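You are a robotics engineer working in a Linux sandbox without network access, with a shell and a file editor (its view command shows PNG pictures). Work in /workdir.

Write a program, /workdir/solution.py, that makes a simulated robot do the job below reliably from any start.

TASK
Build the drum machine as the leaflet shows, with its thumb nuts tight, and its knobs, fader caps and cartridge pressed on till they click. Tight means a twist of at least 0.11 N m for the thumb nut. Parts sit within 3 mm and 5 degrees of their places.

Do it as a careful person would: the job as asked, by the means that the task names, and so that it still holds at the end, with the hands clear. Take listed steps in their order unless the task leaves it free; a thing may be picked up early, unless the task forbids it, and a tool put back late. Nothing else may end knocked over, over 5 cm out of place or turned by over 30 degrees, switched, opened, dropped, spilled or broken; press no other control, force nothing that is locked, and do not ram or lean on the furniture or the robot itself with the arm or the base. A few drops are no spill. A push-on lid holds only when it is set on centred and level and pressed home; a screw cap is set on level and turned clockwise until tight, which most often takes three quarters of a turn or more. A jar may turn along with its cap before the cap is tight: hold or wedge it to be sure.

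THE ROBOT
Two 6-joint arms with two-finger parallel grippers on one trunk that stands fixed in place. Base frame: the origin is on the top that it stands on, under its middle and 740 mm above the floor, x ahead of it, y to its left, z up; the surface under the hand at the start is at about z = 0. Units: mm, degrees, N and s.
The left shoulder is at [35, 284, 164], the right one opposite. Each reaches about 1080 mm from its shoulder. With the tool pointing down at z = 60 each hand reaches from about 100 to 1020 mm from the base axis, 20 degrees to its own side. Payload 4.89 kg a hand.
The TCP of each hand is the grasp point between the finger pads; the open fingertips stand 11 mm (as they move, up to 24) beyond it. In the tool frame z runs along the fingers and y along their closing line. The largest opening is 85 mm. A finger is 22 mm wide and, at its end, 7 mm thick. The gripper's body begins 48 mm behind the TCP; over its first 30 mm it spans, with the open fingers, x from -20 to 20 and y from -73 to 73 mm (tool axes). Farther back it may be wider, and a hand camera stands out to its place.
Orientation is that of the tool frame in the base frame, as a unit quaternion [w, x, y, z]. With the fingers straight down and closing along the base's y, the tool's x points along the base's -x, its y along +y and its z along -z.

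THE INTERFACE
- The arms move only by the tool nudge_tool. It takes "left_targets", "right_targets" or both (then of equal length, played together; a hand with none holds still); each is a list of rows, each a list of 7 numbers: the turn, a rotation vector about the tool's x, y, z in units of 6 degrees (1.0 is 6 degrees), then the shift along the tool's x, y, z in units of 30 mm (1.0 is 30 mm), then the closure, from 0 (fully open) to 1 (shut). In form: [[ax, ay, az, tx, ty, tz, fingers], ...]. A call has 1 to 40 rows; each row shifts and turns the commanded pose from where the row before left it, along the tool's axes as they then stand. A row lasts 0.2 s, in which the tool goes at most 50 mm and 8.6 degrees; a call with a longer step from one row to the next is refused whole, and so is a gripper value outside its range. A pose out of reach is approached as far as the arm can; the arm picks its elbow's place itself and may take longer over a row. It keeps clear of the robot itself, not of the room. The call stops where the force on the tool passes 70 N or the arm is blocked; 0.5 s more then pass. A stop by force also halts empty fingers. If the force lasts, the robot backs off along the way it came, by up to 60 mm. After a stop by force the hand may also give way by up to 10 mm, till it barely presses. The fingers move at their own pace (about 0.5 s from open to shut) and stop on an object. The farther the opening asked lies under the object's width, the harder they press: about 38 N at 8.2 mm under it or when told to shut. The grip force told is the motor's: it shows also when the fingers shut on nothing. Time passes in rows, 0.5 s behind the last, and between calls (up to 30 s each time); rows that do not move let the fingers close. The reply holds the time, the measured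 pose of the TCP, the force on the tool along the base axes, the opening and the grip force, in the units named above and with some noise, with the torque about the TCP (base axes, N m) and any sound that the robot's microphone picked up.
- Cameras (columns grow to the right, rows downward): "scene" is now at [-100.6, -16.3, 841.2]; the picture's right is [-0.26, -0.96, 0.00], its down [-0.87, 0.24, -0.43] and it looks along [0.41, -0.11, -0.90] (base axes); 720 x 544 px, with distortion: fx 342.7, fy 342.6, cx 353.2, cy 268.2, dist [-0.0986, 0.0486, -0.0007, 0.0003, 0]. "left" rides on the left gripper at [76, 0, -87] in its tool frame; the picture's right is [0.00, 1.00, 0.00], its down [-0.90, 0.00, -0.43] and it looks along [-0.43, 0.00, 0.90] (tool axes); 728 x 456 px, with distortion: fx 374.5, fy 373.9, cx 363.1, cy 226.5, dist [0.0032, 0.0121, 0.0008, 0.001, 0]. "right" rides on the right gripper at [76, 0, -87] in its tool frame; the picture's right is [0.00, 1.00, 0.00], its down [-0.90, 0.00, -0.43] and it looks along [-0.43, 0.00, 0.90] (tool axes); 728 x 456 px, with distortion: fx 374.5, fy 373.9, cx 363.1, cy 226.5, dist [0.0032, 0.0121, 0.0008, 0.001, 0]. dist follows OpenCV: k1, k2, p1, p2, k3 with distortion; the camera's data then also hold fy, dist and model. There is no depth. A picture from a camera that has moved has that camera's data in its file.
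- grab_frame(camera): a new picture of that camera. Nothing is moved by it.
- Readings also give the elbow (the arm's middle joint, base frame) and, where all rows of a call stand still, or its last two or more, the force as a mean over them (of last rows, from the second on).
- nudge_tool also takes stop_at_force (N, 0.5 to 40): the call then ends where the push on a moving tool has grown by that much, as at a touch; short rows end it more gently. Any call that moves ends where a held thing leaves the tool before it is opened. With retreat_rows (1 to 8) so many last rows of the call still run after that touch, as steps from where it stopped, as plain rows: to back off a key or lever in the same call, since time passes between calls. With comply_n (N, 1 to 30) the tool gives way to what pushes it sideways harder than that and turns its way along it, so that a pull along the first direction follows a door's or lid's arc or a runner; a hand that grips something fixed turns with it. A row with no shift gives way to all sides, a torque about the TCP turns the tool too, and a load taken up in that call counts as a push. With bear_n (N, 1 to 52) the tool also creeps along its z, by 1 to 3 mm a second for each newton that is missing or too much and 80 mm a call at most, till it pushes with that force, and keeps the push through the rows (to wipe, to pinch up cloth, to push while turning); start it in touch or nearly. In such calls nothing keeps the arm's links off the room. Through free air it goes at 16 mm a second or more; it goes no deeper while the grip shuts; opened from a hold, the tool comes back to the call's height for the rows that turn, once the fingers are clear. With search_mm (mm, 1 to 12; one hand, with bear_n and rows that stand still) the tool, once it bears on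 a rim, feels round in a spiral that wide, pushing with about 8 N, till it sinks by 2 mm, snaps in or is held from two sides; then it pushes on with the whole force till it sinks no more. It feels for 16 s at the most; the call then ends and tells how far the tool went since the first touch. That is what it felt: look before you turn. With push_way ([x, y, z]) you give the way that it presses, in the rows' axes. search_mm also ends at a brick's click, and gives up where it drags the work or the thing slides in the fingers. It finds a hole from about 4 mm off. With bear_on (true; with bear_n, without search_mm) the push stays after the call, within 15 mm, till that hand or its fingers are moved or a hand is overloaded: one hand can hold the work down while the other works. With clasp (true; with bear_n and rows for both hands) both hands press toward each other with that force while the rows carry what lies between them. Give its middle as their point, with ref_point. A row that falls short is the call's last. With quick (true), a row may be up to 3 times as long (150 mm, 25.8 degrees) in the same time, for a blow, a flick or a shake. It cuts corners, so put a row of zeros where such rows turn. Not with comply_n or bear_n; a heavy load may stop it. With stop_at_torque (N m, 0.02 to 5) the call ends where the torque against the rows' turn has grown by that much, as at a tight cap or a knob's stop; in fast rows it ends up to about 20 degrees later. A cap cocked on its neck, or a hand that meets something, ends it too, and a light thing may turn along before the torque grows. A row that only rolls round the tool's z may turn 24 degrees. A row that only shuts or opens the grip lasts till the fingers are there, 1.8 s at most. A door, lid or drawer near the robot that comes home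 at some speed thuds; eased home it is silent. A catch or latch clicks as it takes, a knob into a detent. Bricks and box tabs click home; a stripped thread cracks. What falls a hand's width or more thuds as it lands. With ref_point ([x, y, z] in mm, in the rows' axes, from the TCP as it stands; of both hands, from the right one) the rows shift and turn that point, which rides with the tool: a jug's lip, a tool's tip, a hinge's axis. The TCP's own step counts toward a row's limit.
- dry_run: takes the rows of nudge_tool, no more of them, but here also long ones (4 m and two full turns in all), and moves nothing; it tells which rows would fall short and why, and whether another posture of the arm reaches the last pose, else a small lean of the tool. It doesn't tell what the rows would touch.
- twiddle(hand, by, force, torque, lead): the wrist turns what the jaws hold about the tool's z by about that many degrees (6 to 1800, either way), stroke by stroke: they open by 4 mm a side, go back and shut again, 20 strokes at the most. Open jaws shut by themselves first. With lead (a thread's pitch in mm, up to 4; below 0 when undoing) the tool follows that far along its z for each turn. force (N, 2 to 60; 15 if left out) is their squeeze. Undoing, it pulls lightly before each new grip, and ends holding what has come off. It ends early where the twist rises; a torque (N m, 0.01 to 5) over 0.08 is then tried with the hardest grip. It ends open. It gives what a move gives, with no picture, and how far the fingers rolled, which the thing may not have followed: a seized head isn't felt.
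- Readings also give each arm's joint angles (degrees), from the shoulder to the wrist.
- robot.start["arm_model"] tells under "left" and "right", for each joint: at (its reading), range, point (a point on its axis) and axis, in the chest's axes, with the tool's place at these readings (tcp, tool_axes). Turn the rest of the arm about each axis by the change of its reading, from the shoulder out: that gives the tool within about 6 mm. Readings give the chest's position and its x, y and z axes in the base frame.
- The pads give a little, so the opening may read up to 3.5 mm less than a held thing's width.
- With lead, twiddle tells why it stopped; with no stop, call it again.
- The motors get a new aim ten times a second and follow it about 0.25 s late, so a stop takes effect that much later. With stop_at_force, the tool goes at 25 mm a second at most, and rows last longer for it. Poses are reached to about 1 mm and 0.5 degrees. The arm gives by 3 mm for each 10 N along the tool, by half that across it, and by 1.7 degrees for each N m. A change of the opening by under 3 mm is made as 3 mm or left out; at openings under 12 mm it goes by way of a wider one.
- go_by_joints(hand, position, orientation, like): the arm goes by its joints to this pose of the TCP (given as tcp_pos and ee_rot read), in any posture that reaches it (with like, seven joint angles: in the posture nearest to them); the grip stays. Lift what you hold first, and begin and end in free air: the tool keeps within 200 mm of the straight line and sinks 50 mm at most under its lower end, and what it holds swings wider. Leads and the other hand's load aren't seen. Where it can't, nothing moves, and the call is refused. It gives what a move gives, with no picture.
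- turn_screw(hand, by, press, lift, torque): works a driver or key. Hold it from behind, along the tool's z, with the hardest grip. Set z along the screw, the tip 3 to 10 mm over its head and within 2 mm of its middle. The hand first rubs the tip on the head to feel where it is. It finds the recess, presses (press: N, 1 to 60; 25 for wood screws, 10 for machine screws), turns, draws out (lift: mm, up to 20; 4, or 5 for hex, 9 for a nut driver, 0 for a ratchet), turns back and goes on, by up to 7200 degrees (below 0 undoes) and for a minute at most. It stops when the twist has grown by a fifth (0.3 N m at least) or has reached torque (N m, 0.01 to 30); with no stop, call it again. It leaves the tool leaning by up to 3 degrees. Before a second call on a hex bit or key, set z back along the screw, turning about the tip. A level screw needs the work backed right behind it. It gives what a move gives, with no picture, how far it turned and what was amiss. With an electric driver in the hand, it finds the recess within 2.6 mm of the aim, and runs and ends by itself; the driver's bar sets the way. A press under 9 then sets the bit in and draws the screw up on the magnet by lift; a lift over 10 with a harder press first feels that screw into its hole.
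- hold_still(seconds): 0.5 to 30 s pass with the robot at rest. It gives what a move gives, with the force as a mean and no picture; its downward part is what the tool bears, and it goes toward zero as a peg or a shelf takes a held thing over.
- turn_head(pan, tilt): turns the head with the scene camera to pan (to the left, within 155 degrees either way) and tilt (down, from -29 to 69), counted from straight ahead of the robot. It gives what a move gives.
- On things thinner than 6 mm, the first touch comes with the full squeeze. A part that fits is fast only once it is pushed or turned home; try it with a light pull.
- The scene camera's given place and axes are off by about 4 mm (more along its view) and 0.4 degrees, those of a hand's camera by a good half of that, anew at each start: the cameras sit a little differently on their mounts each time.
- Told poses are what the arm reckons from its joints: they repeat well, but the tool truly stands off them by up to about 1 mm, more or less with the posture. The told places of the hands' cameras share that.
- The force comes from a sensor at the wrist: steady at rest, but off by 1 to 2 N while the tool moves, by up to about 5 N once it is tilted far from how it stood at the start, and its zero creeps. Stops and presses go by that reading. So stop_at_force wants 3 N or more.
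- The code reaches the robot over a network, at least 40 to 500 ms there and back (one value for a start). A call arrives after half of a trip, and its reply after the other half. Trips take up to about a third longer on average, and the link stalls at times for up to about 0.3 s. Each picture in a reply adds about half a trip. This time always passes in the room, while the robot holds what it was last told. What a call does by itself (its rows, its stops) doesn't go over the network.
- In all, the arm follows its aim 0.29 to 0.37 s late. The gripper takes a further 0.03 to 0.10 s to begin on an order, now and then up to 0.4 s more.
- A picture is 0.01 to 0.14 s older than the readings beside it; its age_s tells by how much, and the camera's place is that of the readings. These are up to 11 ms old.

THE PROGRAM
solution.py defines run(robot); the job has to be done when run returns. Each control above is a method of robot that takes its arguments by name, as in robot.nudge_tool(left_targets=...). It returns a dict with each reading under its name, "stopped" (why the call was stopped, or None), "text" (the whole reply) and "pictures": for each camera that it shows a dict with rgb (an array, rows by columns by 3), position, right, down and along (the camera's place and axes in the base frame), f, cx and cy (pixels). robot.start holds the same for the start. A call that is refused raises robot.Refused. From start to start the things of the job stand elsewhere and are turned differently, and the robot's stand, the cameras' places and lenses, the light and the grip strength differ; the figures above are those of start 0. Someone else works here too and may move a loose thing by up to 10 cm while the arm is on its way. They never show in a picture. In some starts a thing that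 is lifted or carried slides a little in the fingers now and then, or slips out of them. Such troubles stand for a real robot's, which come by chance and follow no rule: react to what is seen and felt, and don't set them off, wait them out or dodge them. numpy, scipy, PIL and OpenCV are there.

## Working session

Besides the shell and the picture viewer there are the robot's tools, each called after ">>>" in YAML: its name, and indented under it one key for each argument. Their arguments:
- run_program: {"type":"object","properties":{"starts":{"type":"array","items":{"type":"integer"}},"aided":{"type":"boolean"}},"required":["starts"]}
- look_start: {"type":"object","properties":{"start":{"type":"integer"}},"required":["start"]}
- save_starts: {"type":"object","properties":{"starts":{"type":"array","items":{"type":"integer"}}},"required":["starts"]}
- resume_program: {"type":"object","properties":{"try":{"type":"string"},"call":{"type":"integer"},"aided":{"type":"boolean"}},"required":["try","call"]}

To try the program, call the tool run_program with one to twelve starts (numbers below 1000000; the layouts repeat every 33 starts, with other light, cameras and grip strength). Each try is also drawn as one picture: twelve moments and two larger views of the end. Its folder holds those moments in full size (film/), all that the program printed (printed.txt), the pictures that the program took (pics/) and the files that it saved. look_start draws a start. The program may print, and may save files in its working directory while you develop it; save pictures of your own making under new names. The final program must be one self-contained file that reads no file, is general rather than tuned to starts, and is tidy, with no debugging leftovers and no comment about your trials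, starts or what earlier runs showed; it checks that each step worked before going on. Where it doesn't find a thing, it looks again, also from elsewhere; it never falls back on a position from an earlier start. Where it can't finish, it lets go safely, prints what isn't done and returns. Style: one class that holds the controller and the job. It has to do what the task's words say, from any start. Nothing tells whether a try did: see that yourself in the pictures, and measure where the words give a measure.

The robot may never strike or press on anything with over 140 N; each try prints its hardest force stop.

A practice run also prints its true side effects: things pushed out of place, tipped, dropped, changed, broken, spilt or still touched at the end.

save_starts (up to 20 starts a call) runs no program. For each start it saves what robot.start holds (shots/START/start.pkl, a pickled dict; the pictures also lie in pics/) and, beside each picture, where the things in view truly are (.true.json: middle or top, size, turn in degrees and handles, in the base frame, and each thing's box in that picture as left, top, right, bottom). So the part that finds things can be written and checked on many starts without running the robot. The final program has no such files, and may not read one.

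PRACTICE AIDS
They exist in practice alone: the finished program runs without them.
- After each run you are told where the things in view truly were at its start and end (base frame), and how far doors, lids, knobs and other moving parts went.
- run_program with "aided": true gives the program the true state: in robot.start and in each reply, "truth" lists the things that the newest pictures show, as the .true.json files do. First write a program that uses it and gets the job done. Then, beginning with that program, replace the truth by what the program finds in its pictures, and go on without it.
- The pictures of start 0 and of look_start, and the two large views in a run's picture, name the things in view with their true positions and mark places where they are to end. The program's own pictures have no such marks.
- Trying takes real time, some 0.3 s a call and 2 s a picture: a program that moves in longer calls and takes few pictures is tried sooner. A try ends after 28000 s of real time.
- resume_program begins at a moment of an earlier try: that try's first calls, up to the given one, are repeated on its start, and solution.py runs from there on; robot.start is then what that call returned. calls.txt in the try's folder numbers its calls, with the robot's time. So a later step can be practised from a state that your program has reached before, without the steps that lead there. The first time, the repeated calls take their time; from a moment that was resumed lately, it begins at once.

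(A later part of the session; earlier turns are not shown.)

```bash
cd /workdir && cat src/d_kit.py; cat src/x_debug.py; cat dev.py; cat chk.sh
```

```text
# ---------------------------------------------------------------- the kit
# Case and panel share a frame: x along the long side, y to the back, z up from the underside.

COLOURS = ("red", "yellow", "green", "blue")
COLUMNS = (-92.0, -48.0, -4.0, 40.0)
WELL_ROWS = (-11.0, -55.0)
POT_ROW = 50.0
STUDS = ((-130.0, 70.0), (130.0, -70.0), (130.0, 70.0), (-130.0, -70.0))
LEVERS = ((75.0, -45.0), (103.0, -20.0))
SOCKET = (84.0, 50.0)
BOARD, PANEL_SEAT, PANEL_THICKNESS, PITCH = 14.0, 34.0, 3.0, 0.8


def block(half_x, half_y, bottom, top, x=0.0, y=0.0):
    return np.array([(x + a * half_x, y + b * half_y, z) for z in (bottom, top) for a in (-1, 1) for b in (-1, 1)])


def drum(radius, bottom, top, x=0.0, y=0.0, count=24):
    return np.vstack([ring_edges(x, y, z, radius, count)[:, :3] for z in (bottom, top)])


CASE_EDGES = np.vstack(
    [ring_edges(x, y, BOARD, 9, 12) for x in COLUMNS for y in WELL_ROWS]
    + [frame_edges(x, y, 18.8, 16.5, 16.5) for x in COLUMNS for y in WELL_ROWS]
    + [frame_edges(-26, -33, 18.8, 87, 43)]
    + [frame_edges(x, POT_ROW, z, 8, 8, facing, 5) for x in COLUMNS for z, facing in ((14.4, 1), (27.7, -1))]
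    + [frame_edges(x, -32, 27.6, 5, 32) for x, _ in LEVERS]
    + [line_edges((-140, side * 84.6, 33.8), (140, side * 84.6, 33.8), 28, (0, -side, 0)) for side in (-1, 1)]
    + [line_edges((side * 154.7, -80, 32.8), (side * 154.7, 80, 32.8), 16, (-side, 0, 0)) for side in (-1, 1)])
PANEL_EDGES = np.vstack(
    [ring_edges(x, POT_ROW, PANEL_THICKNESS, 16, 24) for x in COLUMNS]
    + [frame_edges(x, 10, PANEL_THICKNESS, 18, 2) for x in COLUMNS]
    + [frame_edges(x, y, PANEL_THICKNESS, 15.1, 15.1, 1) for x in COLUMNS for y in WELL_ROWS]
    + [ring_edges(x, y, PANEL_THICKNESS, 3.25, 8, 1) for x, y in STUDS]
    + [frame_edges(x, -32, PANEL_THICKNESS, 2.6, 25.5, 1) for x, _ in LEVERS]
    + [frame_edges(*SOCKET, PANEL_THICKNESS, 22.1, 6.1, 1), frame_edges(0, 0, PANEL_THICKNESS, 145, 85, -1, 7, 0.35)])

# Where the case and the panel have the colours of parts.
CASE_MARKS = {colour: [block(8, 8, BOARD, 28, x, POT_ROW)] for x, colour in zip(COLUMNS, COLOURS)}
CASE_MARKS["yellow"] += ([drum(9, BOARD, BOARD, x, y) for x in COLUMNS for y in WELL_ROWS]
                         + [drum(6, BOARD, PANEL_SEAT, x, y) for x, y in STUDS])
HANDLES = [block(6, 34, 0, 36, x) for x in (-131, 131)]
PANEL_MARKS = {colour: [drum(16, 3, 3, x, POT_ROW), block(18, 2, 3, 3, x, 10)] for x, colour in zip(COLUMNS, COLOURS)}
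PANEL_MARKS["black"] = HANDLES + [block(22, 6, 3, 3, *SOCKET)] + [block(2.6, 26, 3, 3, x, -32) for x, _ in LEVERS]

# Each part as convex blocks about its own axis, and the ways in which it can rest.
SHAPES = {"pad": [block(15.7, 15.7, 0, 4), np.vstack([block(13.65, 13.65, 4, 26), block(11, 11, 5, 30)])],
          "knob": [np.vstack([drum(10.3, 0, 2), drum(8.6, 17, 18)[24:]])],
          "nut": [drum(9.3, 5.8, 15), drum(5.5, 0, 5.8)],
          "cap": [np.vstack([block(12, 7, 0, 10.4), block(9, 6, 11, 16.6)])],
          "cartridge": [block(20, 5.3, 0, 46.3)]}
STANDING = np.eye(4)
CAP_LYING = shift(y=8, z=7) @ turn(x=90)
IN_HOLDER = np.eye(4)
AS_LAID_OUT = {"pad": [STANDING], "knob": [STANDING], "nut": [STANDING], "cap": [CAP_LYING, STANDING],
               "cartridge": [IN_HOLDER]}
YAW_PERIOD = {"pad": 90, "knob": 1, "nut": 1, "cap": 360, "cartridge": 180}
KINDS_OF = {"red": ("pad", "knob"), "yellow": ("pad", "knob", "nut"), "green": ("pad", "knob"),
            "blue": ("pad", "knob"), "black": ("cap",), "orange": ("cartridge",)}
COMPASS = ring_edges(0, 0, 0, 1, 20)[:, :2]


# ---------------------------------------------------------------- finding things in a view

def find_unit(view, edges, height, floor=0.0, tipping=0.2):
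    """The case or the panel that rests at floor, from two of its four coloured marks at this height; or None."""
    marks = []
    for x, colour in zip(COLUMNS, COLOURS):
        for blob in blobs(view, colour):
            spot = on_level(view, blob.middle, height)[0]
            width = np.ptp(on_level(view, blob.hull, height)[:, :2] @ COMPASS.T, axis=0)
            if blob.bare < 0.5 and 10 < width.min() and width.max() < 44:
                marks.append((x, spot))
    best = None
    for (x, spot), (other_x, other) in itertools.combinations(marks, 2):
        way = other - spot
        if x == other_x or abs(np.linalg.norm(way) - (other_x - x)) > 6 + tipping:
            continue
        guess = flat(*spot[:2], np.degrees(np.arctan2(way[1], way[0])), floor) @ shift(-x, -POT_ROW)
        if best is not None and apart(guess, best.pose)[0] < 15 and apart(guess, best.pose)[1] < 8:
            continue
        fit = fit_edges(view, edges, guess, [5, 5, 1 + 2.5 * tipping, tipping, tipping, 3], (9, 6, 6, 4, 3, 2, 2))
        if fit.share > 0.6 and fit.count > (120 if best is None else best.count):
            best = fit
    return best


def refind(view, edges, pose, spread, hidden=None):
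    """The fit of the case or the panel close to where it is expected, or None."""
    best = max((fit_edges(view, edges, pose, spread, reaches, hidden)
                for reaches in ((5, 3, 2, 2), (8, 5, 3, 2, 2), (14, 10, 7, 5, 3, 2, 2))), key=lambda fit: fit.count)
    return best if best.count >= 35 and best.share > np.interp(best.count, (35, 70), (0.7, 0.55)) else None


def find_loose_panel(view):
    """The panel, lying on the table or else askew on something; or None."""
    fits = (find_unit(view, PANEL_EDGES, floor + PANEL_THICKNESS, floor, tipping)
            for floor, tipping in ((0, 0.2), (48, 3.0), (24, 5.0)))
    return next((fit for fit in fits if fit is not None), None)


def find_held_panel(view, grip):
    """The tool's pose at which this grip would put the panel where it is seen to hang; it may have turned or sagged."""
    edges = moved_edges(inverse(grip), PANEL_EDGES)
    fits = (refind(view, edges, view.tool @ turn(sag, pitch, yaw), [3, 1, 3, 2, 2, 2])
            for sag, pitch, yaw in itertools.product((0, -3, 3), (0, -4, 4), (0, -4, 4, -8, 8)))
    return max((fit for fit in fits if fit is not None), key=lambda fit: fit.count, default=None)


def visible_blocks(kind, rest):
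    blocks = [apply(rest, piece) for piece in SHAPES[kind]]
    return [np.maximum(piece, [-99, -99, 15]) for piece in blocks] if rest is IN_HOLDER else blocks


def match_part(view, blob, kind, colour, rest):
    """The pose in which a part of this kind, resting so, explains the blob best; or None."""
    blocks = visible_blocks(kind, rest)
    corners = np.vstack(blocks)
    spot = on_level(view, blob.middle, corners[:, 2].min() + np.ptp(corners[:, 2]) / 2)[0]
    scale = scale_at(view, spot)
    period = YAW_PERIOD[kind] if lean(rest) < 30 else 360
    guesses = [flat(*spot[:2], yaw) for yaw in range(0, period, 10)]
    misses = ((blob.hull @ COMPASS.T).max(0) + 1.2
              - (project(view, [apply(guess, corners) for guess in guesses]) @ COMPASS.T).max(1))
    slides = misses @ COMPASS / 10
    errors = np.sqrt(np.mean((misses - slides @ COMPASS.T) ** 2, axis=1))
    best, tipping = None, 3.0 if rest is IN_HOLDER else 0.01
    for index in range(len(guesses)):
        if errors[index] > min(errors[index - 1], errors[(index + 1) % len(errors)], 1.0 + 1.8 * scale):
            continue
        here, there = on_level(view, [blob.middle, blob.middle + slides[index]], spot[2])
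        fit = fit_edges(view, blocks, shift(*(there - here)) @ guesses[index], [3, 3, 0.01, tipping, 0.01, 10],
                        (4, 3, 2, 2), paint=paint_of(view, colour))
        merit = fit.share - 0.15 * errors[index] / (1 + scale)
        if fit.share > 0.5 and (best is None or merit > best.merit):
            level = flat(*apply(fit.pose, [0, 0, 36 * (rest is IN_HOLDER)])[:2], heading(fit.pose))
            best = SimpleNamespace(kind=kind, colour=colour, pose=level @ rest, merit=merit, scale=scale,
                                   pixel=blob.middle)
    return best


def has_bore(view, pose):
    """Whether the middle of this part's top is much darker than the ring around it."""
    middle = sample(view.light, project(view, apply(pose, ring_edges(0, 0, 15, 1, 6)[:, :3]))).mean()
    return middle < np.median(sample(view.light, project(view, apply(pose, ring_edges(0, 0, 15, 6, 12)[:, :3])))) - 0.3


def find_parts(view):
    """The loose parts that stand or lie on the bare table in a view."""
    parts = []
    for colour, kinds in KINDS_OF.items():
        for blob in blobs(view, colour):
            if blob.cut > 0.1 or blob.bare < {"orange": 0.0, "black": 0.6}.get(colour, 0.35):
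                continue
            matches = [match_part(view, blob, kind, colour, rest) for kind in kinds
                       for rest in ([STANDING] if kind == "cartridge" and blob.bare > 0.6 else AS_LAID_OUT[kind])]
            matches = [match for match in matches if match is not None]
            if colour == "yellow" and any(match.kind != "pad" and has_bore(view, match.pose) for match in matches):
                matches = [match for match in matches if match.kind == "nut"]
            else:
                matches = [match for match in matches if match.kind != "nut"]
            if matches:
                parts.append(max(matches, key=lambda match: match.merit))
    return parts


# ---------------------------------------------------------------- finding a part that has fallen

def corners_of(kind, pose=STANDING):
    return apply(pose, np.vstack(SHAPES[kind]))


def attitudes(kind):
    """Turns, about 15 degrees apart, that cover the ways in which a part can lie."""
    return [turn(z=yaw) @ turn(x=tilt) @ turn(z=roll) for tilt in range(0, 181, 15)
            for yaw in np.linspace(0, 360, 1 + int(24 * np.sin(np.radians(tilt))), endpoint=False)
            for roll in range(0, min(180, YAW_PERIOD[kind]), 15)]


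def length_of(kind):
    return corners_of(kind)[:, 2].max()


def is_about_as_large(blob, kind, scale):
    return 0.3 < blob.area / (length_of(kind) * np.ptp(SHAPES[kind][0][:, 0]) * scale ** 2) < 2.6


def sight(view, kind, colour, spot):
    """How far the blob at a spot reaches in each direction, and where it ends in plain sight; or None."""
    scale, pixel = scale_at(view, spot), project(view, spot)
    near = [blob for blob in blobs(view, colour, 7)
            if np.linalg.norm(blob.middle - pixel) < 30 * scale and is_about_as_large(blob, kind, scale)]
    if not near:
        return None
    blob = min(near, key=lambda blob: np.linalg.norm(blob.middle - pixel))
    reach = blob.hull @ COMPASS.T
    return SimpleNamespace(view=view, scale=scale, middle=blob.middle, reach=reach.max(0) + 1.2,
                           whole=sample(view.hidden, blob.hull[reach.argmax(0)] + 2 * COMPASS, 1)[:, 0] < 0.1)


def fit_fallen(sights, kind, spot, floor):
    """The low pose in which a part on this floor explains its outlines in several views, and the misfit in mm."""
    centred = shift(z=-length_of(kind) / 2)
    corners, whole = corners_of(kind, centred), np.concatenate([seen.whole for seen in sights])
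    slides = np.kron(np.eye(len(sights)), COMPASS)

    def excess(points):
        return np.concatenate([((project(seen.view, points) @ COMPASS.T).max(-2) - seen.reach) / seen.scale
                               for seen in sights], -1)

    def misses(x, pose):
        points = apply(nudged(pose, x), corners)
        over = excess(points) + slides @ x[7:] + x[6]
        heights = points[:, 2] - floor
        return np.r_[np.where(whole, over, np.minimum(over, 0.1 * over)), x[6:], heights.min(), 0.5 * heights.max()]

    spot = least_squares(lambda x: np.concatenate([project(seen.view, x) - seen.middle for seen in sights]), spot).x
    poses = [shift(*spot) @ attitude for attitude in attitudes(kind)]
    over = excess(np.array([apply(pose, corners) for pose in poses]))
    slopes, weights = excess(spot + np.eye(3)[:, None]) - excess(spot[None]), np.where(whole, 1, 0.2)
    ways = -(weights * over) @ np.linalg.pinv(weights * slopes)
    over += ways @ slopes
    guesses = []
    for index in np.argsort(np.maximum(-over, weights * over).sum(1))[:150]:
        if all(poses[index][:3, 2] @ guess[:3, 2] < 0.85 for guess in guesses):
            guesses.append(shift(*ways[index]) @ poses[index])
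    fits = [(least_squares(misses, np.zeros(7 + 2 * len(sights)), loss="soft_l1", f_scale=0.3, args=(guess,),
                           x_scale=[1, 1, 1, 5, 5, 5] + [1] * (1 + 2 * len(sights)), max_nfev=20), guess)
            for guess in guesses[:8]]
    fit, guess = min(fits, key=lambda pair: pair[0].cost)
    pose = nudged(guess, fit.x) @ centred
    return label_up([seen.view for seen in sights], pose) if kind == "cartridge" else pose, np.abs(fit.fun[:-1]).mean()


def label_up(views, pose):
    """The cartridge's pose with its top at the end where the label is, which shows on both broad faces."""
    def paleness(pose):
        faces = [(view, apply(pose, [(x, 5.3 * side, z) for x in range(-10, 11, 4) for z in (30, 34, 38)]))
                 for view in views for side in (-1, 1)
                 if side * unit(view.pose[:3, 3] - pose[:3, 3]) @ pose[:3, 1] > 0.25]
        return sum(np.median(sample(view.tint[..., 1], project(view, face))) for view, face in faces)

    return max((pose, pose @ shift(z=length_of("cartridge")) @ turn(y=180)), key=paleness)


import pickle, zlib, base64, time, traceback, sys
np.set_printoptions(suppress=True, precision=1, linewidth=200)
LOG=open('log.txt','w')
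def log(*a): print(*[round(float(x),1) if isinstance(x,float) else x for x in a],file=LOG,flush=True)
def six(T): return np.r_[T[:3,3],rotvec(turn(z=-heading(T))@T)[:2],heading(T)]
def tsix(T): return six(T@DOWN)
class Spy:
    def __init__(s,r,n): s.r=r; s.n=n; s.start=r.start; s.Refused=r.Refused; s.last={}
    def __getattr__(s,k):
        f=getattr(s.r,k)
        def g(**a):
            s.n+=1; r=f(**a); s.last=r
            o={k:(round(float(v),2) if isinstance(v,float) else v) for k,v in a.items() if not k.endswith('targets')}
            h='left' if 'left_targets' in a or a.get('hand')=='left' else 'right'
            o.pop('push_way',0);o.pop('hand',0)
            if k!='grab_frame':
                st=r.get('stopped') or ''
                odd=(st and 'changed by as much' not in st and 'two sides' not in st and 'torque asked' not in st) or r.get('heard','snap')!='snap' or 'leant' in r['text'] or 'would meet' in r['text']
                known=[a+b for a in HANDS for b in ('_tcp_pos','_ee_rot','_wrist_force','_moment','_width','_gripper_force','_joint angles','_elbow',"_mean force"," joints allow a turn about the tool's z of")]+['stopped','text','clock','chest position','chest axes','head pan, tilt','truth','pictures']
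                log('  !#%d'%s.n if odd else '   .%d'%s.n,k[:5],h[0],o or '',r[h+'_tcp_pos'],'F',r[h+'_wrist_force'],'w',r[h+'_width'],st[:130] if odd else st[-0:60].replace('the force on the tool','')[:45],{k[-40:]:str(v)[:120] for k,v in r.items() if k not in known and not k.startswith(('stopped in','stops so','hardest'))} or '')
            return r
        return g
class Debug(DrumMachineBuilder):
    def __init__(s,robot):
        st=pickle.loads(zlib.decompress(base64.b64decode(STATE))) if STATE else None
        super().__init__(Spy(robot,st['n'] if st else 0))
        s.step=0;s.rec=0
        if st: vars(s).update(st['vars']); s.sounds='';s.mount={h:s.mount.get(h,MOUNT) for h in HANDS}
    def checkpoint(s,name):
        v={k:x for k,x in vars(s).items() if k!='robot'};v['reading']={k:x for k,x in v['reading'].items() if k!='pictures'}
        open('state_%s.b64'%name,'wb').write(base64.b64encode(zlib.compress(pickle.dumps(dict(n=s.robot.n,vars=v)))))
    def look(s,hand):
        v=super().look(hand);s.view=None
        d={k:x for k,x in vars(v).items() if k in('pose','lens','dist','tool')}
        d.update(rgb=v.rgb.astype(np.uint8),hand=hand,width=s.width(hand),wood=s.wood[hand],case=s.case,panel=s.panel,fitted=s.fitted,truth=s.robot.last.get('truth'),plan=getattr(s,'plan',None),held=s.held is not None,loose=s.loose)
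        pickle.dump(d,open('v%04d.pkl'%s.robot.n,'wb'));log('   .%d look'%s.robot.n,hand[0])
        p=s.held
        if p is not None and hasattr(p,'part'):
            f=fit_edges(v,placed(inverse(p.grip),SHAPES[p.part.kind]),v.tool,[1.5,0.3,3.0,0.2,1.5,0.2],(14,8,5,3,2,2),paint=paint_of(v,p.part.colour));d=inverse(v.tool)@f.pose
            log('  held #%d'%s.robot.n,p.part.kind,d[:3,3],rotvec(d),'%.2f %d'%(f.share,f.count),[(np.round(apply(inverse(v.tool@inverse(p.grip)),t['centre'])-[0,0,t['size'][2]/2*(t['tilt']<30)],1),t['tilt']) for t in s.robot.last.get('truth',[]) if p.part.kind in t['name'] and t['centre'][2]>75])
        return v
    def take(s,plan):
        s.plan=plan
        log(' take #%d'%s.robot.n,plan.part.colour,plan.part.kind,plan.hand,six(plan.part.pose),'cost %.0f'%plan.cost,'' if plan.seat is not None else 'RELAY %s'%tsix(plan.goal@plan.grip),'tool',tsix(plan.part.pose@plan.grip)[3:])
        r=super().take(plan)
        if not r: log('  !take FAILED #%d'%s.robot.n,s.width(plan.hand),'seen',plan.part.seen,six(plan.part.pose))
        return r
    def holds(s,plan):
        was=s.held;r=super().holds(plan)
        if was is not None and not r: log('  !LOST #%d'%s.robot.n,s.width(plan.hand),tsix(s.tool(plan.hand)))
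        return r
    def inspect(s,kind,colour,spot):
        n=s.robot.n;p=super().inspect(kind,colour,spot);T=[(t['centre'],t['tilt']) for t in s.robot.last.get('truth',[]) if kind in t['name'] and np.hypot(*np.subtract(t['centre'],spot)[:2])<25]
        log('  !inspect #%d-%d'%(n,s.robot.n),colour,kind,spot,p and (corners_of(kind,p.pose).mean(0),'tilt %.0f low %.1f'%(np.degrees(np.arccos(p.pose[2,2])),corners_of(kind,p.pose)[:,2].min())),T);return p
    def recover(s,*a):
        s.rec+=1;r=super().recover(*a);s.rec-=1;log('  !recover #%d'%s.robot.n,r,'t=%.0f cpu=%.0f'%(s.reading['clock'],time.process_time()));return r
    def pick_up(s,plan):
        super().pick_up(plan)
        if s.rec: log('  !pick_up #%d'%s.robot.n,plan.hand,s.held is not None,'w',s.width(plan.hand),plan.width,'cost %.0f'%plan.cost,'lean %.0f -> %.0f'%(lean(plan.part.pose@plan.grip),lean(plan.goal@plan.grip)),'goal tilt %.0f'%np.degrees(np.arccos(plan.goal[2,2])))
    def insert(s,plan):
        n=s.robot.n;r=super().insert(plan);d=s.tool(plan.hand)-s.case@plan.seat@plan.grip
        log('  %sinsert #%d'%('' if r else '!',s.robot.n),plan.part.kind,r,d[:3,3],s.sounds,'case',six(s.case)[[0,1,2,5]]);return r
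    def make_fast(s,plan):
        r=super().make_fast(plan);log('  %sfast #%d'%('' if r[0] else '!',s.robot.n),plan.part.kind,r[0],r[1],s.sounds);return r
    def fell_on_seat(s,plan):
        n=s.robot.n;r=super().fell_on_seat(plan)
        if s.robot.n>n: log('  !fell_on_seat #%d'%s.robot.n,r,s.tool(plan.hand)[2,3])
        return r
    def scout(s,*a):
        super().scout(*a)
        if s.step: log('  !scout #%d'%s.robot.n,a[0],np.array(a[1:]))
    def find_case(s,*a):
        b=s.case;r=super().find_case(*a)
        if s.step and (not r or max(apart(b,s.case))>4): log('  !case #%d'%s.robot.n,r,six(b),six(s.case))
        return r
    def take_panel(s,plan):
        s.plan=None;log(' panel #%d'%s.robot.n,plan.hand,six(s.panel),'cost %.0f'%plan.cost,tsix(plan.grip));r=super().take_panel(plan)
        if not r: log('  !take_panel FAILED #%d'%s.robot.n)
        return r
    def lay_panel(s,plan):
        r=super().lay_panel(plan);log('  %slay_panel #%d'%('' if r else '!',s.robot.n),r,s.panel is not None and six(inverse(s.case)@s.panel));return r
    def panel_in_hand(s,plan):
        g=super().panel_in_hand(plan)
        log('  panel in hand #%d'%s.robot.n,None if g is None else (tsix(plan.grip),six(inverse(s.case)@g)),[(t['centre'],t['yaw'],t['tilt']) for t in s.robot.last.get('truth',[]) if 'panel' in t['name']])
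        return g
    def calibrate(s,hand):
        super().calibrate(hand);d=inverse(MOUNT)@s.mount[hand];log(' mount',hand,d[:3,3],rotvec(d)*10)
    def fly(s,hand,goal,*k):
        r=super().fly(hand,goal,*k)
        if not r: log('  !fly FAILED #%d'%s.robot.n,hand,tsix(goal),tsix(s.tool(hand)))
        return r
    def survey(s):
        super().survey();log(' survey',six(s.case),s.panel is not None and six(s.panel),{k:sum(p.kind==k for p in s.loose) for k in KINDS})
    def steps(s):
        def wrap(i,name,f):
            def g():
                s.step=i;s.checkpoint('%02d'%i)
                log('== %d %s #%d t=%.0f cpu=%.0f'%(i,name,s.robot.n,s.reading['clock'],time.process_time()));f()
            return g
        return [(name,wrap(i,name,f)) for i,(name,f) in enumerate(super().steps()) if s.step<=i<UNTIL]
def run(robot):
    s=Debug(robot)
    try: script(s)
    except Exception: log('  !CRASH',traceback.format_exc());print('CRASH')
    s.step+=1;s.checkpoint('last');log('END #%d t=%.0f'%(s.robot.n,s.reading['clock']))
def script(s): s.build()
import glob,pickle,sys,time
open('/tmp/all.py','w').write(''.join(open(f).read() for f in sorted(glob.glob('/workdir/src/[a-g]_*.py'))));exec(compile(open('/tmp/all.py').read(),'/tmp/all.py','exec'))
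from geo import tile
np.set_printoptions(suppress=True,precision=2,linewidth=150)
def hview(e,fix=np.zeros(6)):
    (tag,rd),c,r=e;p=r['pictures'][c];tool=told_pose(p)@inverse(MOUNT);tool[:3,3]=rd[c+'_tcp_pos']
    v=make_view(p,nudged(tool@MOUNT,fix));v.tool=tool;v.hidden=covered(v,[apply(tool,b) for b in hand_blocks(rd[c+'_width'])]);return v
def draw(v,E=None,pose=None,zoom=1,pts=None,hid=None):
    im=cv2.resize((255*(v.rgb/255)**.75).astype(np.uint8),None,fx=zoom,fy=zoom,interpolation=cv2.INTER_CUBIC)
    if E is not None:
        s,px,n=edges_in_sight(v,moved_edges(pose,E),v.hidden if hid is None else hid);o,f=nearest_contrast(v.rgb,px,n,2)
        for u,g in zip((px+.5)*zoom-.5,f&(abs(o)<.7)): cv2.circle(im,(int(u[0]*16),int(u[1]*16)),16,(0,255,255) if g else (255,0,255),-1,cv2.LINE_AA,4)
    if pts is not None:
        for u in (pts+.5)*zoom-.5: cv2.circle(im,(int(u[0]*16),int(u[1]*16)),10,(255,0,255),-1,cv2.LINE_AA,4)
    return im
def ld(n): return pickle.load(open(glob.glob(f'/workdir/runs/{n}_*/pics.pkl')[0],'rb'))
def six(T): return np.r_[T[:3,3],rotvec(turn(z=-heading(T))@T)[:2],heading(T)]
from scipy.optimize import least_squares
def refine(model,d0,views,poses,spread=[3,3,2,.5,.5,1],reaches=(4,3,2,2),pr=.05):
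    keys=list(d0);nk=len(keys);x=np.r_[list(d0.values()),np.zeros(6*len(views))].astype(float);x0=x.copy()
    for reach in reaches:
        E=model(dict(zip(keys,x)));obs=[]
        for i,v in enumerate(views):
            s,px,n=edges_in_sight(v,moved_edges(nudged(poses[i],x[nk+6*i:nk+6*i+6]),E),v.hidden);o,f=nearest_contrast(v.rgb,px,n,reach);obs.append((np.flatnonzero(s)[f],(px+n*o[:,None])[f],n[f]))
        def g(x):
            E=model(dict(zip(keys,x)))
            return np.concatenate([((project(v,apply(nudged(poses[i],x[nk+6*i:nk+6*i+6]),E[s,:3]))-q)*n).sum(1) for i,(v,(s,q,n)) in enumerate(zip(views,obs))]+[(x-x0)[:nk]*pr,x[nk:]/np.tile(spread,len(views))])
        r=g(x);J=np.stack([(g(x+1e-4*e)-r)/1e-4 for e in np.eye(len(x))],1)
        for k in range(6):
            r=g(x);w=1/(1+(r/(reach*.25))**2);w[-len(x):]=1;x=x-np.linalg.solve(J.T@(J*w[:,None]),J.T@(w*r))
    print({k:round(float(v),2) for k,v in zip(keys,x)},np.median(abs(r)))
    return dict(zip(keys,x)),[nudged(p,x[nk+6*i:nk+6*i+6]) for i,p in enumerate(poses)]
import json
SURVEYS={int(p.split('start')[1].split('/')[0]):p for p in sorted(glob.glob('/workdir/runs/01[12]_*/pics.pkl'))}
def truth(k): return json.load(open(f'/workdir/shots/{k%33}/pics/000_scene.true.json'))['things']
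def refine_sil(model,d0,views,pose,colour,spread=[1,1,.4,.01,.01,3],pr=.2,reaches=(6,4,3,2,2),lean_=0.01):
    keys=list(d0);nk=len(keys);x=np.r_[list(d0.values()),-.6,np.zeros(6),np.zeros(6*len(views))].astype(float);x0=x.copy()
    PO=lambda x,i:nudged(nudged(pose,x[nk+1:nk+7]),x[nk+7+6*i:nk+13+6*i])
    for reach in reaches:
        B=model(dict(zip(keys,x)));obs=[]
        D=[np.vstack(model(dict(zip(keys,x[:nk]+1e-3*e))))-np.vstack(B) for e in np.eye(nk)];A=np.vstack(B)
        for i,v in enumerate(views):
            E=outline(v,B,PO(x,i));s,px,n=edges_in_sight(v,moved_edges(PO(x,i),E),v.hidden);o,f=nearest_contrast(paint_of(v,colour or v.colour),px,n,reach)
            E=E[s][f];rel=A[None]-E[:,None,:3];al=(rel*E[:,None,3:6]).sum(2);on=np.linalg.norm(rel-al[...,None]*E[:,None,3:6],axis=2)<1e-5
            ia=np.where(on&(al<0),al,-1e9).argmax(1);ib=np.where(on&(al>=0),al,1e9).argmin(1);r=np.arange(len(E));t=(-al[r,ia]/(al[r,ib]-al[r,ia]))[:,None]
            obs.append((ia,ib,t,(px+n*o[:,None])[f],n[f]))
        def g(x):
            A=np.vstack(model(dict(zip(keys,x))))
            return np.concatenate([((project(v,apply(PO(x,i),A[ia]*(1-t)+A[ib]*t))-q)*n).sum(1)+x[nk] for i,(v,(ia,ib,t,q,n)) in enumerate(zip(views,obs))]+[(x-x0)[:nk]*(pr if reach<5 else 9),(x-x0)[nk:nk+7]/[.3,9,9,.01,lean_,.01,20],x[nk+7:]/np.tile(spread,len(views))])
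        r=g(x);J=np.stack([(g(x+1e-4*e)-r)/1e-4 for e in np.eye(len(x))],1)
        for k in range(6):
            r=g(x);w=1/(1+(r/(reach*.3))**2);w[-len(x):]=1;x=x-np.linalg.solve(J.T@(J*w[:,None]),J.T@(w*r))
    print({k:round(float(v),2) for k,v in zip(keys,x)},x[nk:nk+7],np.median(abs(r)).round(2),x[nk+7:].reshape(-1,6)[:,2])
    out=[]
    for i,v in enumerate(views):
        B=model(dict(zip(keys,x)));px=project(v,apply(PO(x,i),outline(v,B,PO(x,i))[:,:3]));c=px.mean(0).astype(int);r=int(abs(px-c).max()+6)
        out.append(cv2.resize(draw(v,zoom=3,pts=px)[max(0,c[1]-r)*3:(c[1]+r)*3,max(0,c[0]-r)*3:(c[0]+r)*3],(200,200),interpolation=cv2.INTER_AREA))
    return out

def vload(run,n):
    d=pickle.load(open(rdir(run)+f'/v{n:04d}.pkl','rb'));v=SimpleNamespace(**d);v.rgb=v.rgb.astype(np.float32)
    v.hidden=np.zeros(v.rgb.shape[:2],bool);v.hidden=covered(v,placed(v.tool,hand_blocks(v.width)));weigh_colours(v,v.wood);return v
def vlist(run): return sorted(int(f[-8:-4]) for f in glob.glob(rdir(run)+'/v????.pkl'))
def crop(v,P,r=60,zoom=3,pts=None,E=None,pose=None):
    c=project(v,P).astype(int);im=draw(v,E,pose,zoom=zoom,pts=pts);im=np.pad(im,((r*zoom*2,)*2,(r*zoom*2,)*2,(0,0)));c=np.clip(c,-r,[728+r,456+r])
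    return im[(c[1]+r)*zoom:(c[1]+3*r)*zoom,(c[0]+r)*zoom:(c[0]+3*r)*zoom]
def state(run,name):
    import zlib,base64
    return pickle.loads(zlib.decompress(base64.b64decode(open(rdir(run)+f'/state_{name}.b64').read())))
def rdir(run):
    import os
    return f'/workdir/runs/{run}' if os.path.isdir(f'/workdir/runs/{run}') else glob.glob(f'/workdir/runs/{run}*')[0]
def bot(run,name):
    b=DrumMachineBuilder(SimpleNamespace(start=state(run,name)['vars']['reading']));vars(b).update(state(run,name)['vars']);return b
def save(ims,cols,f=1):
    h=max(i.shape[0] for i in ims);w=max(i.shape[1] for i in ims);ims=[np.pad(i,((0,h-i.shape[0]),(0,w-i.shape[1]),(0,0))) for i in ims];ims+=[ims[0]*0]*(-len(ims)%cols)
    cv2.imwrite('/workdir/view/a.png',cv2.resize(np.vstack([np.hstack(ims[i:i+cols]) for i in range(0,len(ims),cols)]),None,fx=f,fy=f,interpolation=cv2.INTER_AREA)[...,::-1])
#!/bin/bash
for d in runs/$1_*; do echo "## $d"; grep -E '^ *!|END|RELAY.*nut|nut.*RELAY' $d/log.txt | grep -v '!case #[0-9]* True' | cut -c1-${2:-170} | awk '/!scout/{n++;next} {if(n)print "   scouts",n;n=0;print}' | head -${3:-14}; done
```

```bash
cd /workdir; cat src/a_geom.py | sed -n 1,173p
```

```text
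"""Builds the drum machine: pads, panel, thumb nuts, knobs, fader caps and cartridge, in the leaflet's order."""

import functools
import itertools
from types import SimpleNamespace

import cv2
import numpy as np
from scipy.ndimage import gaussian_filter1d
from scipy.optimize import least_squares
from scipy.spatial.transform import Rotation


# ---------------------------------------------------------------- poses (4 x 4, mm and degrees)

def shift(x=0.0, y=0.0, z=0.0):
    pose = np.eye(4)
    pose[:3, 3] = x, y, z
    return pose


def turn(x=0.0, y=0.0, z=0.0):
    """The turn by a rotation vector."""
    pose = np.eye(4)
    pose[:3, :3] = cv2.Rodrigues(np.radians([x, y, z], dtype=float))[0]
    return pose


def flat(x, y, yaw, z=0.0):
    return shift(x, y, z) @ turn(z=yaw)


def inverse(pose):
    return np.linalg.inv(pose)


def apply(pose, points):
    return np.asarray(points, float) @ pose[:3, :3].T + pose[:3, 3]


def rotvec(pose):
    return Rotation.from_matrix(pose[:3, :3]).as_rotvec(degrees=True)


def heading(pose):
    return np.degrees(np.arctan2(pose[1, 0], pose[0, 0]))


def lean(pose):
    """The angle between the pose's z axis and the vertical."""
    return np.degrees(np.arccos(min(1.0, abs(pose[2, 2]))))


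def apart(a, b):
    """The distance and the angle between two poses."""
    return np.linalg.norm(a[:3, 3] - b[:3, 3]), np.linalg.norm(rotvec(inverse(a) @ b))


def raised(pose, dz):
    return shift(z=dz) @ pose


def at_height(pose, z):
    return raised(pose, z - pose[2, 3])


def levelled(pose):
    """The nearest pose that stands upright on the table."""
    return flat(*pose[:2, 3], heading(pose))


def unit(v):
    return v / (np.linalg.norm(v, axis=-1, keepdims=True) + 1e-12)


def wrap(angle):
    return (angle + 180.0) % 360.0 - 180.0


DOWN = turn(y=180)


# ---------------------------------------------------------------- the arms
# The left arm mirrors the right one, so all of this is worked out for the right arm.

HANDS = ("right", "left")
ARM_BASE = np.array([60.0, -420.0, 164.0])
UPPER_ARM, FOREARM, WRIST_SIDE, WRIST_LINK, TOOL_LENGTH = 425.0, 392.0, 134.0, 100.0, 242.0
JOINT_RANGE = np.array([[-168, 168], [-93, 110], [12, 162], [-64, 271], [20, 160], [-171, 171]])
MIRROR = np.diag([1.0, -1.0, 1.0, 1.0])
UP = np.array([0.0, 0.0, 1.0])


def as_right(hand, pose):
    return pose if hand == "right" else MIRROR @ pose @ MIRROR


def arm_links(joints):
    """Points along the right arm, its sideways axis and its tool pose."""
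    pan, lift, elbow, pitch, swing, roll = np.radians(joints)
    ahead, side = np.array([np.cos(pan), np.sin(pan), 0]), np.array([-np.sin(pan), np.cos(pan), 0])

    def along(angle):
        return np.sin(angle) * ahead + np.cos(angle) * UP

    bend = ARM_BASE + UPPER_ARM * along(lift)
    wrist = bend + FOREARM * along(lift + elbow)
    link = along(lift + elbow - pitch + np.pi / 2)
    centre = wrist + WRIST_SIDE * side + WRIST_LINK * link
    z = np.sin(swing) * np.cross(side, link) + np.cos(swing) * side
    x = -np.cos(roll) * link - np.sin(roll) * np.cross(z, link)
    tool = np.eye(4)
    tool[:3] = np.column_stack([x, np.cross(z, x), z, centre + TOOL_LENGTH * z])
    return SimpleNamespace(bend=bend, wrist=wrist, link=link, centre=centre, side=side, tool=tool)


def arm_joints(hand, pose):
    """The joint angles (elbow up) that give this tool pose, or None."""
    pose = as_right(hand, pose)
    x, z = pose[:3, 0], pose[:3, 2]
    centre = pose[:3, 3] - TOOL_LENGTH * z - ARM_BASE
    radius = np.hypot(centre[0], centre[1])
    if radius < WRIST_SIDE + 10:
        return None
    pan = np.arctan2(centre[1], centre[0]) - np.arcsin(WRIST_SIDE / radius)
    ahead, side = np.array([np.cos(pan), np.sin(pan), 0]), np.array([-np.sin(pan), np.cos(pan), 0])
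    link = unit(np.cross(z, side))
    wrist = centre - WRIST_LINK * link
    out, up = wrist @ ahead, wrist[2]
    cosine = (out ** 2 + up ** 2 - UPPER_ARM ** 2 - FOREARM ** 2) / (2 * UPPER_ARM * FOREARM)
    if abs(cosine) > 1:
        return None
    elbow = np.arccos(cosine)
    lift = np.arctan2(out, up) - np.arctan2(FOREARM * np.sin(elbow), UPPER_ARM + FOREARM * cosine)
    pitch = lift + elbow + np.arctan2(link[2], link @ ahead)
    roll = np.arctan2(-x @ np.cross(z, link), -x @ link)
    return np.degrees([pan, lift, elbow, pitch, np.arccos(z @ side), roll])


def route(hand, start, end):
    """Tool poses from start to end, even in the joints and in height, or None."""
    first, last = arm_joints(hand, start), arm_joints(hand, end)
    if first is None or last is None:
        return None
    count = int(max(apart(start, end)[0] / 80, np.abs(last - first).max() / 40, abs(last[0] - first[0]) / 10)) + 1
    return [at_height(as_right(hand, arm_links(first + t * (last - first)).tool),
                      start[2, 3] + t * (end[2, 3] - start[2, 3]))
            for t in np.linspace(0, 1, count + 1)[1:]]


def steps_along(start, poses, step, angle):
    """Poses at most step and angle apart that lead from start through the given ones."""
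    steps = []
    for pose in poses:
        way, spin = pose[:3, 3] - start[:3, 3], rotvec(inverse(start) @ pose)
        count = int(max(np.linalg.norm(way) / step, np.linalg.norm(spin) / angle)) + 1
        steps += [shift(*way * t) @ start @ turn(*spin * t) for t in np.linspace(0, 1, count + 1)[1:]]
        start = pose
    return steps


def nearest_on(way, pose):
    return int(np.argmin([sum(apart(stop, pose)) for stop in way]))


def row_between(start, end, opening):
    change = inverse(start) @ end
    return [*map(float, rotvec(change) / 6), *map(float, change[:3, 3] / 30), float(np.clip(1 - opening / 85, 0, 1))]


def tip_reach(opening):
    """How far the fingertips stand beyond the TCP."""
    return np.sqrt(57.0 ** 2 - (opening / 2 - 5.6) ** 2) - 32.4
```

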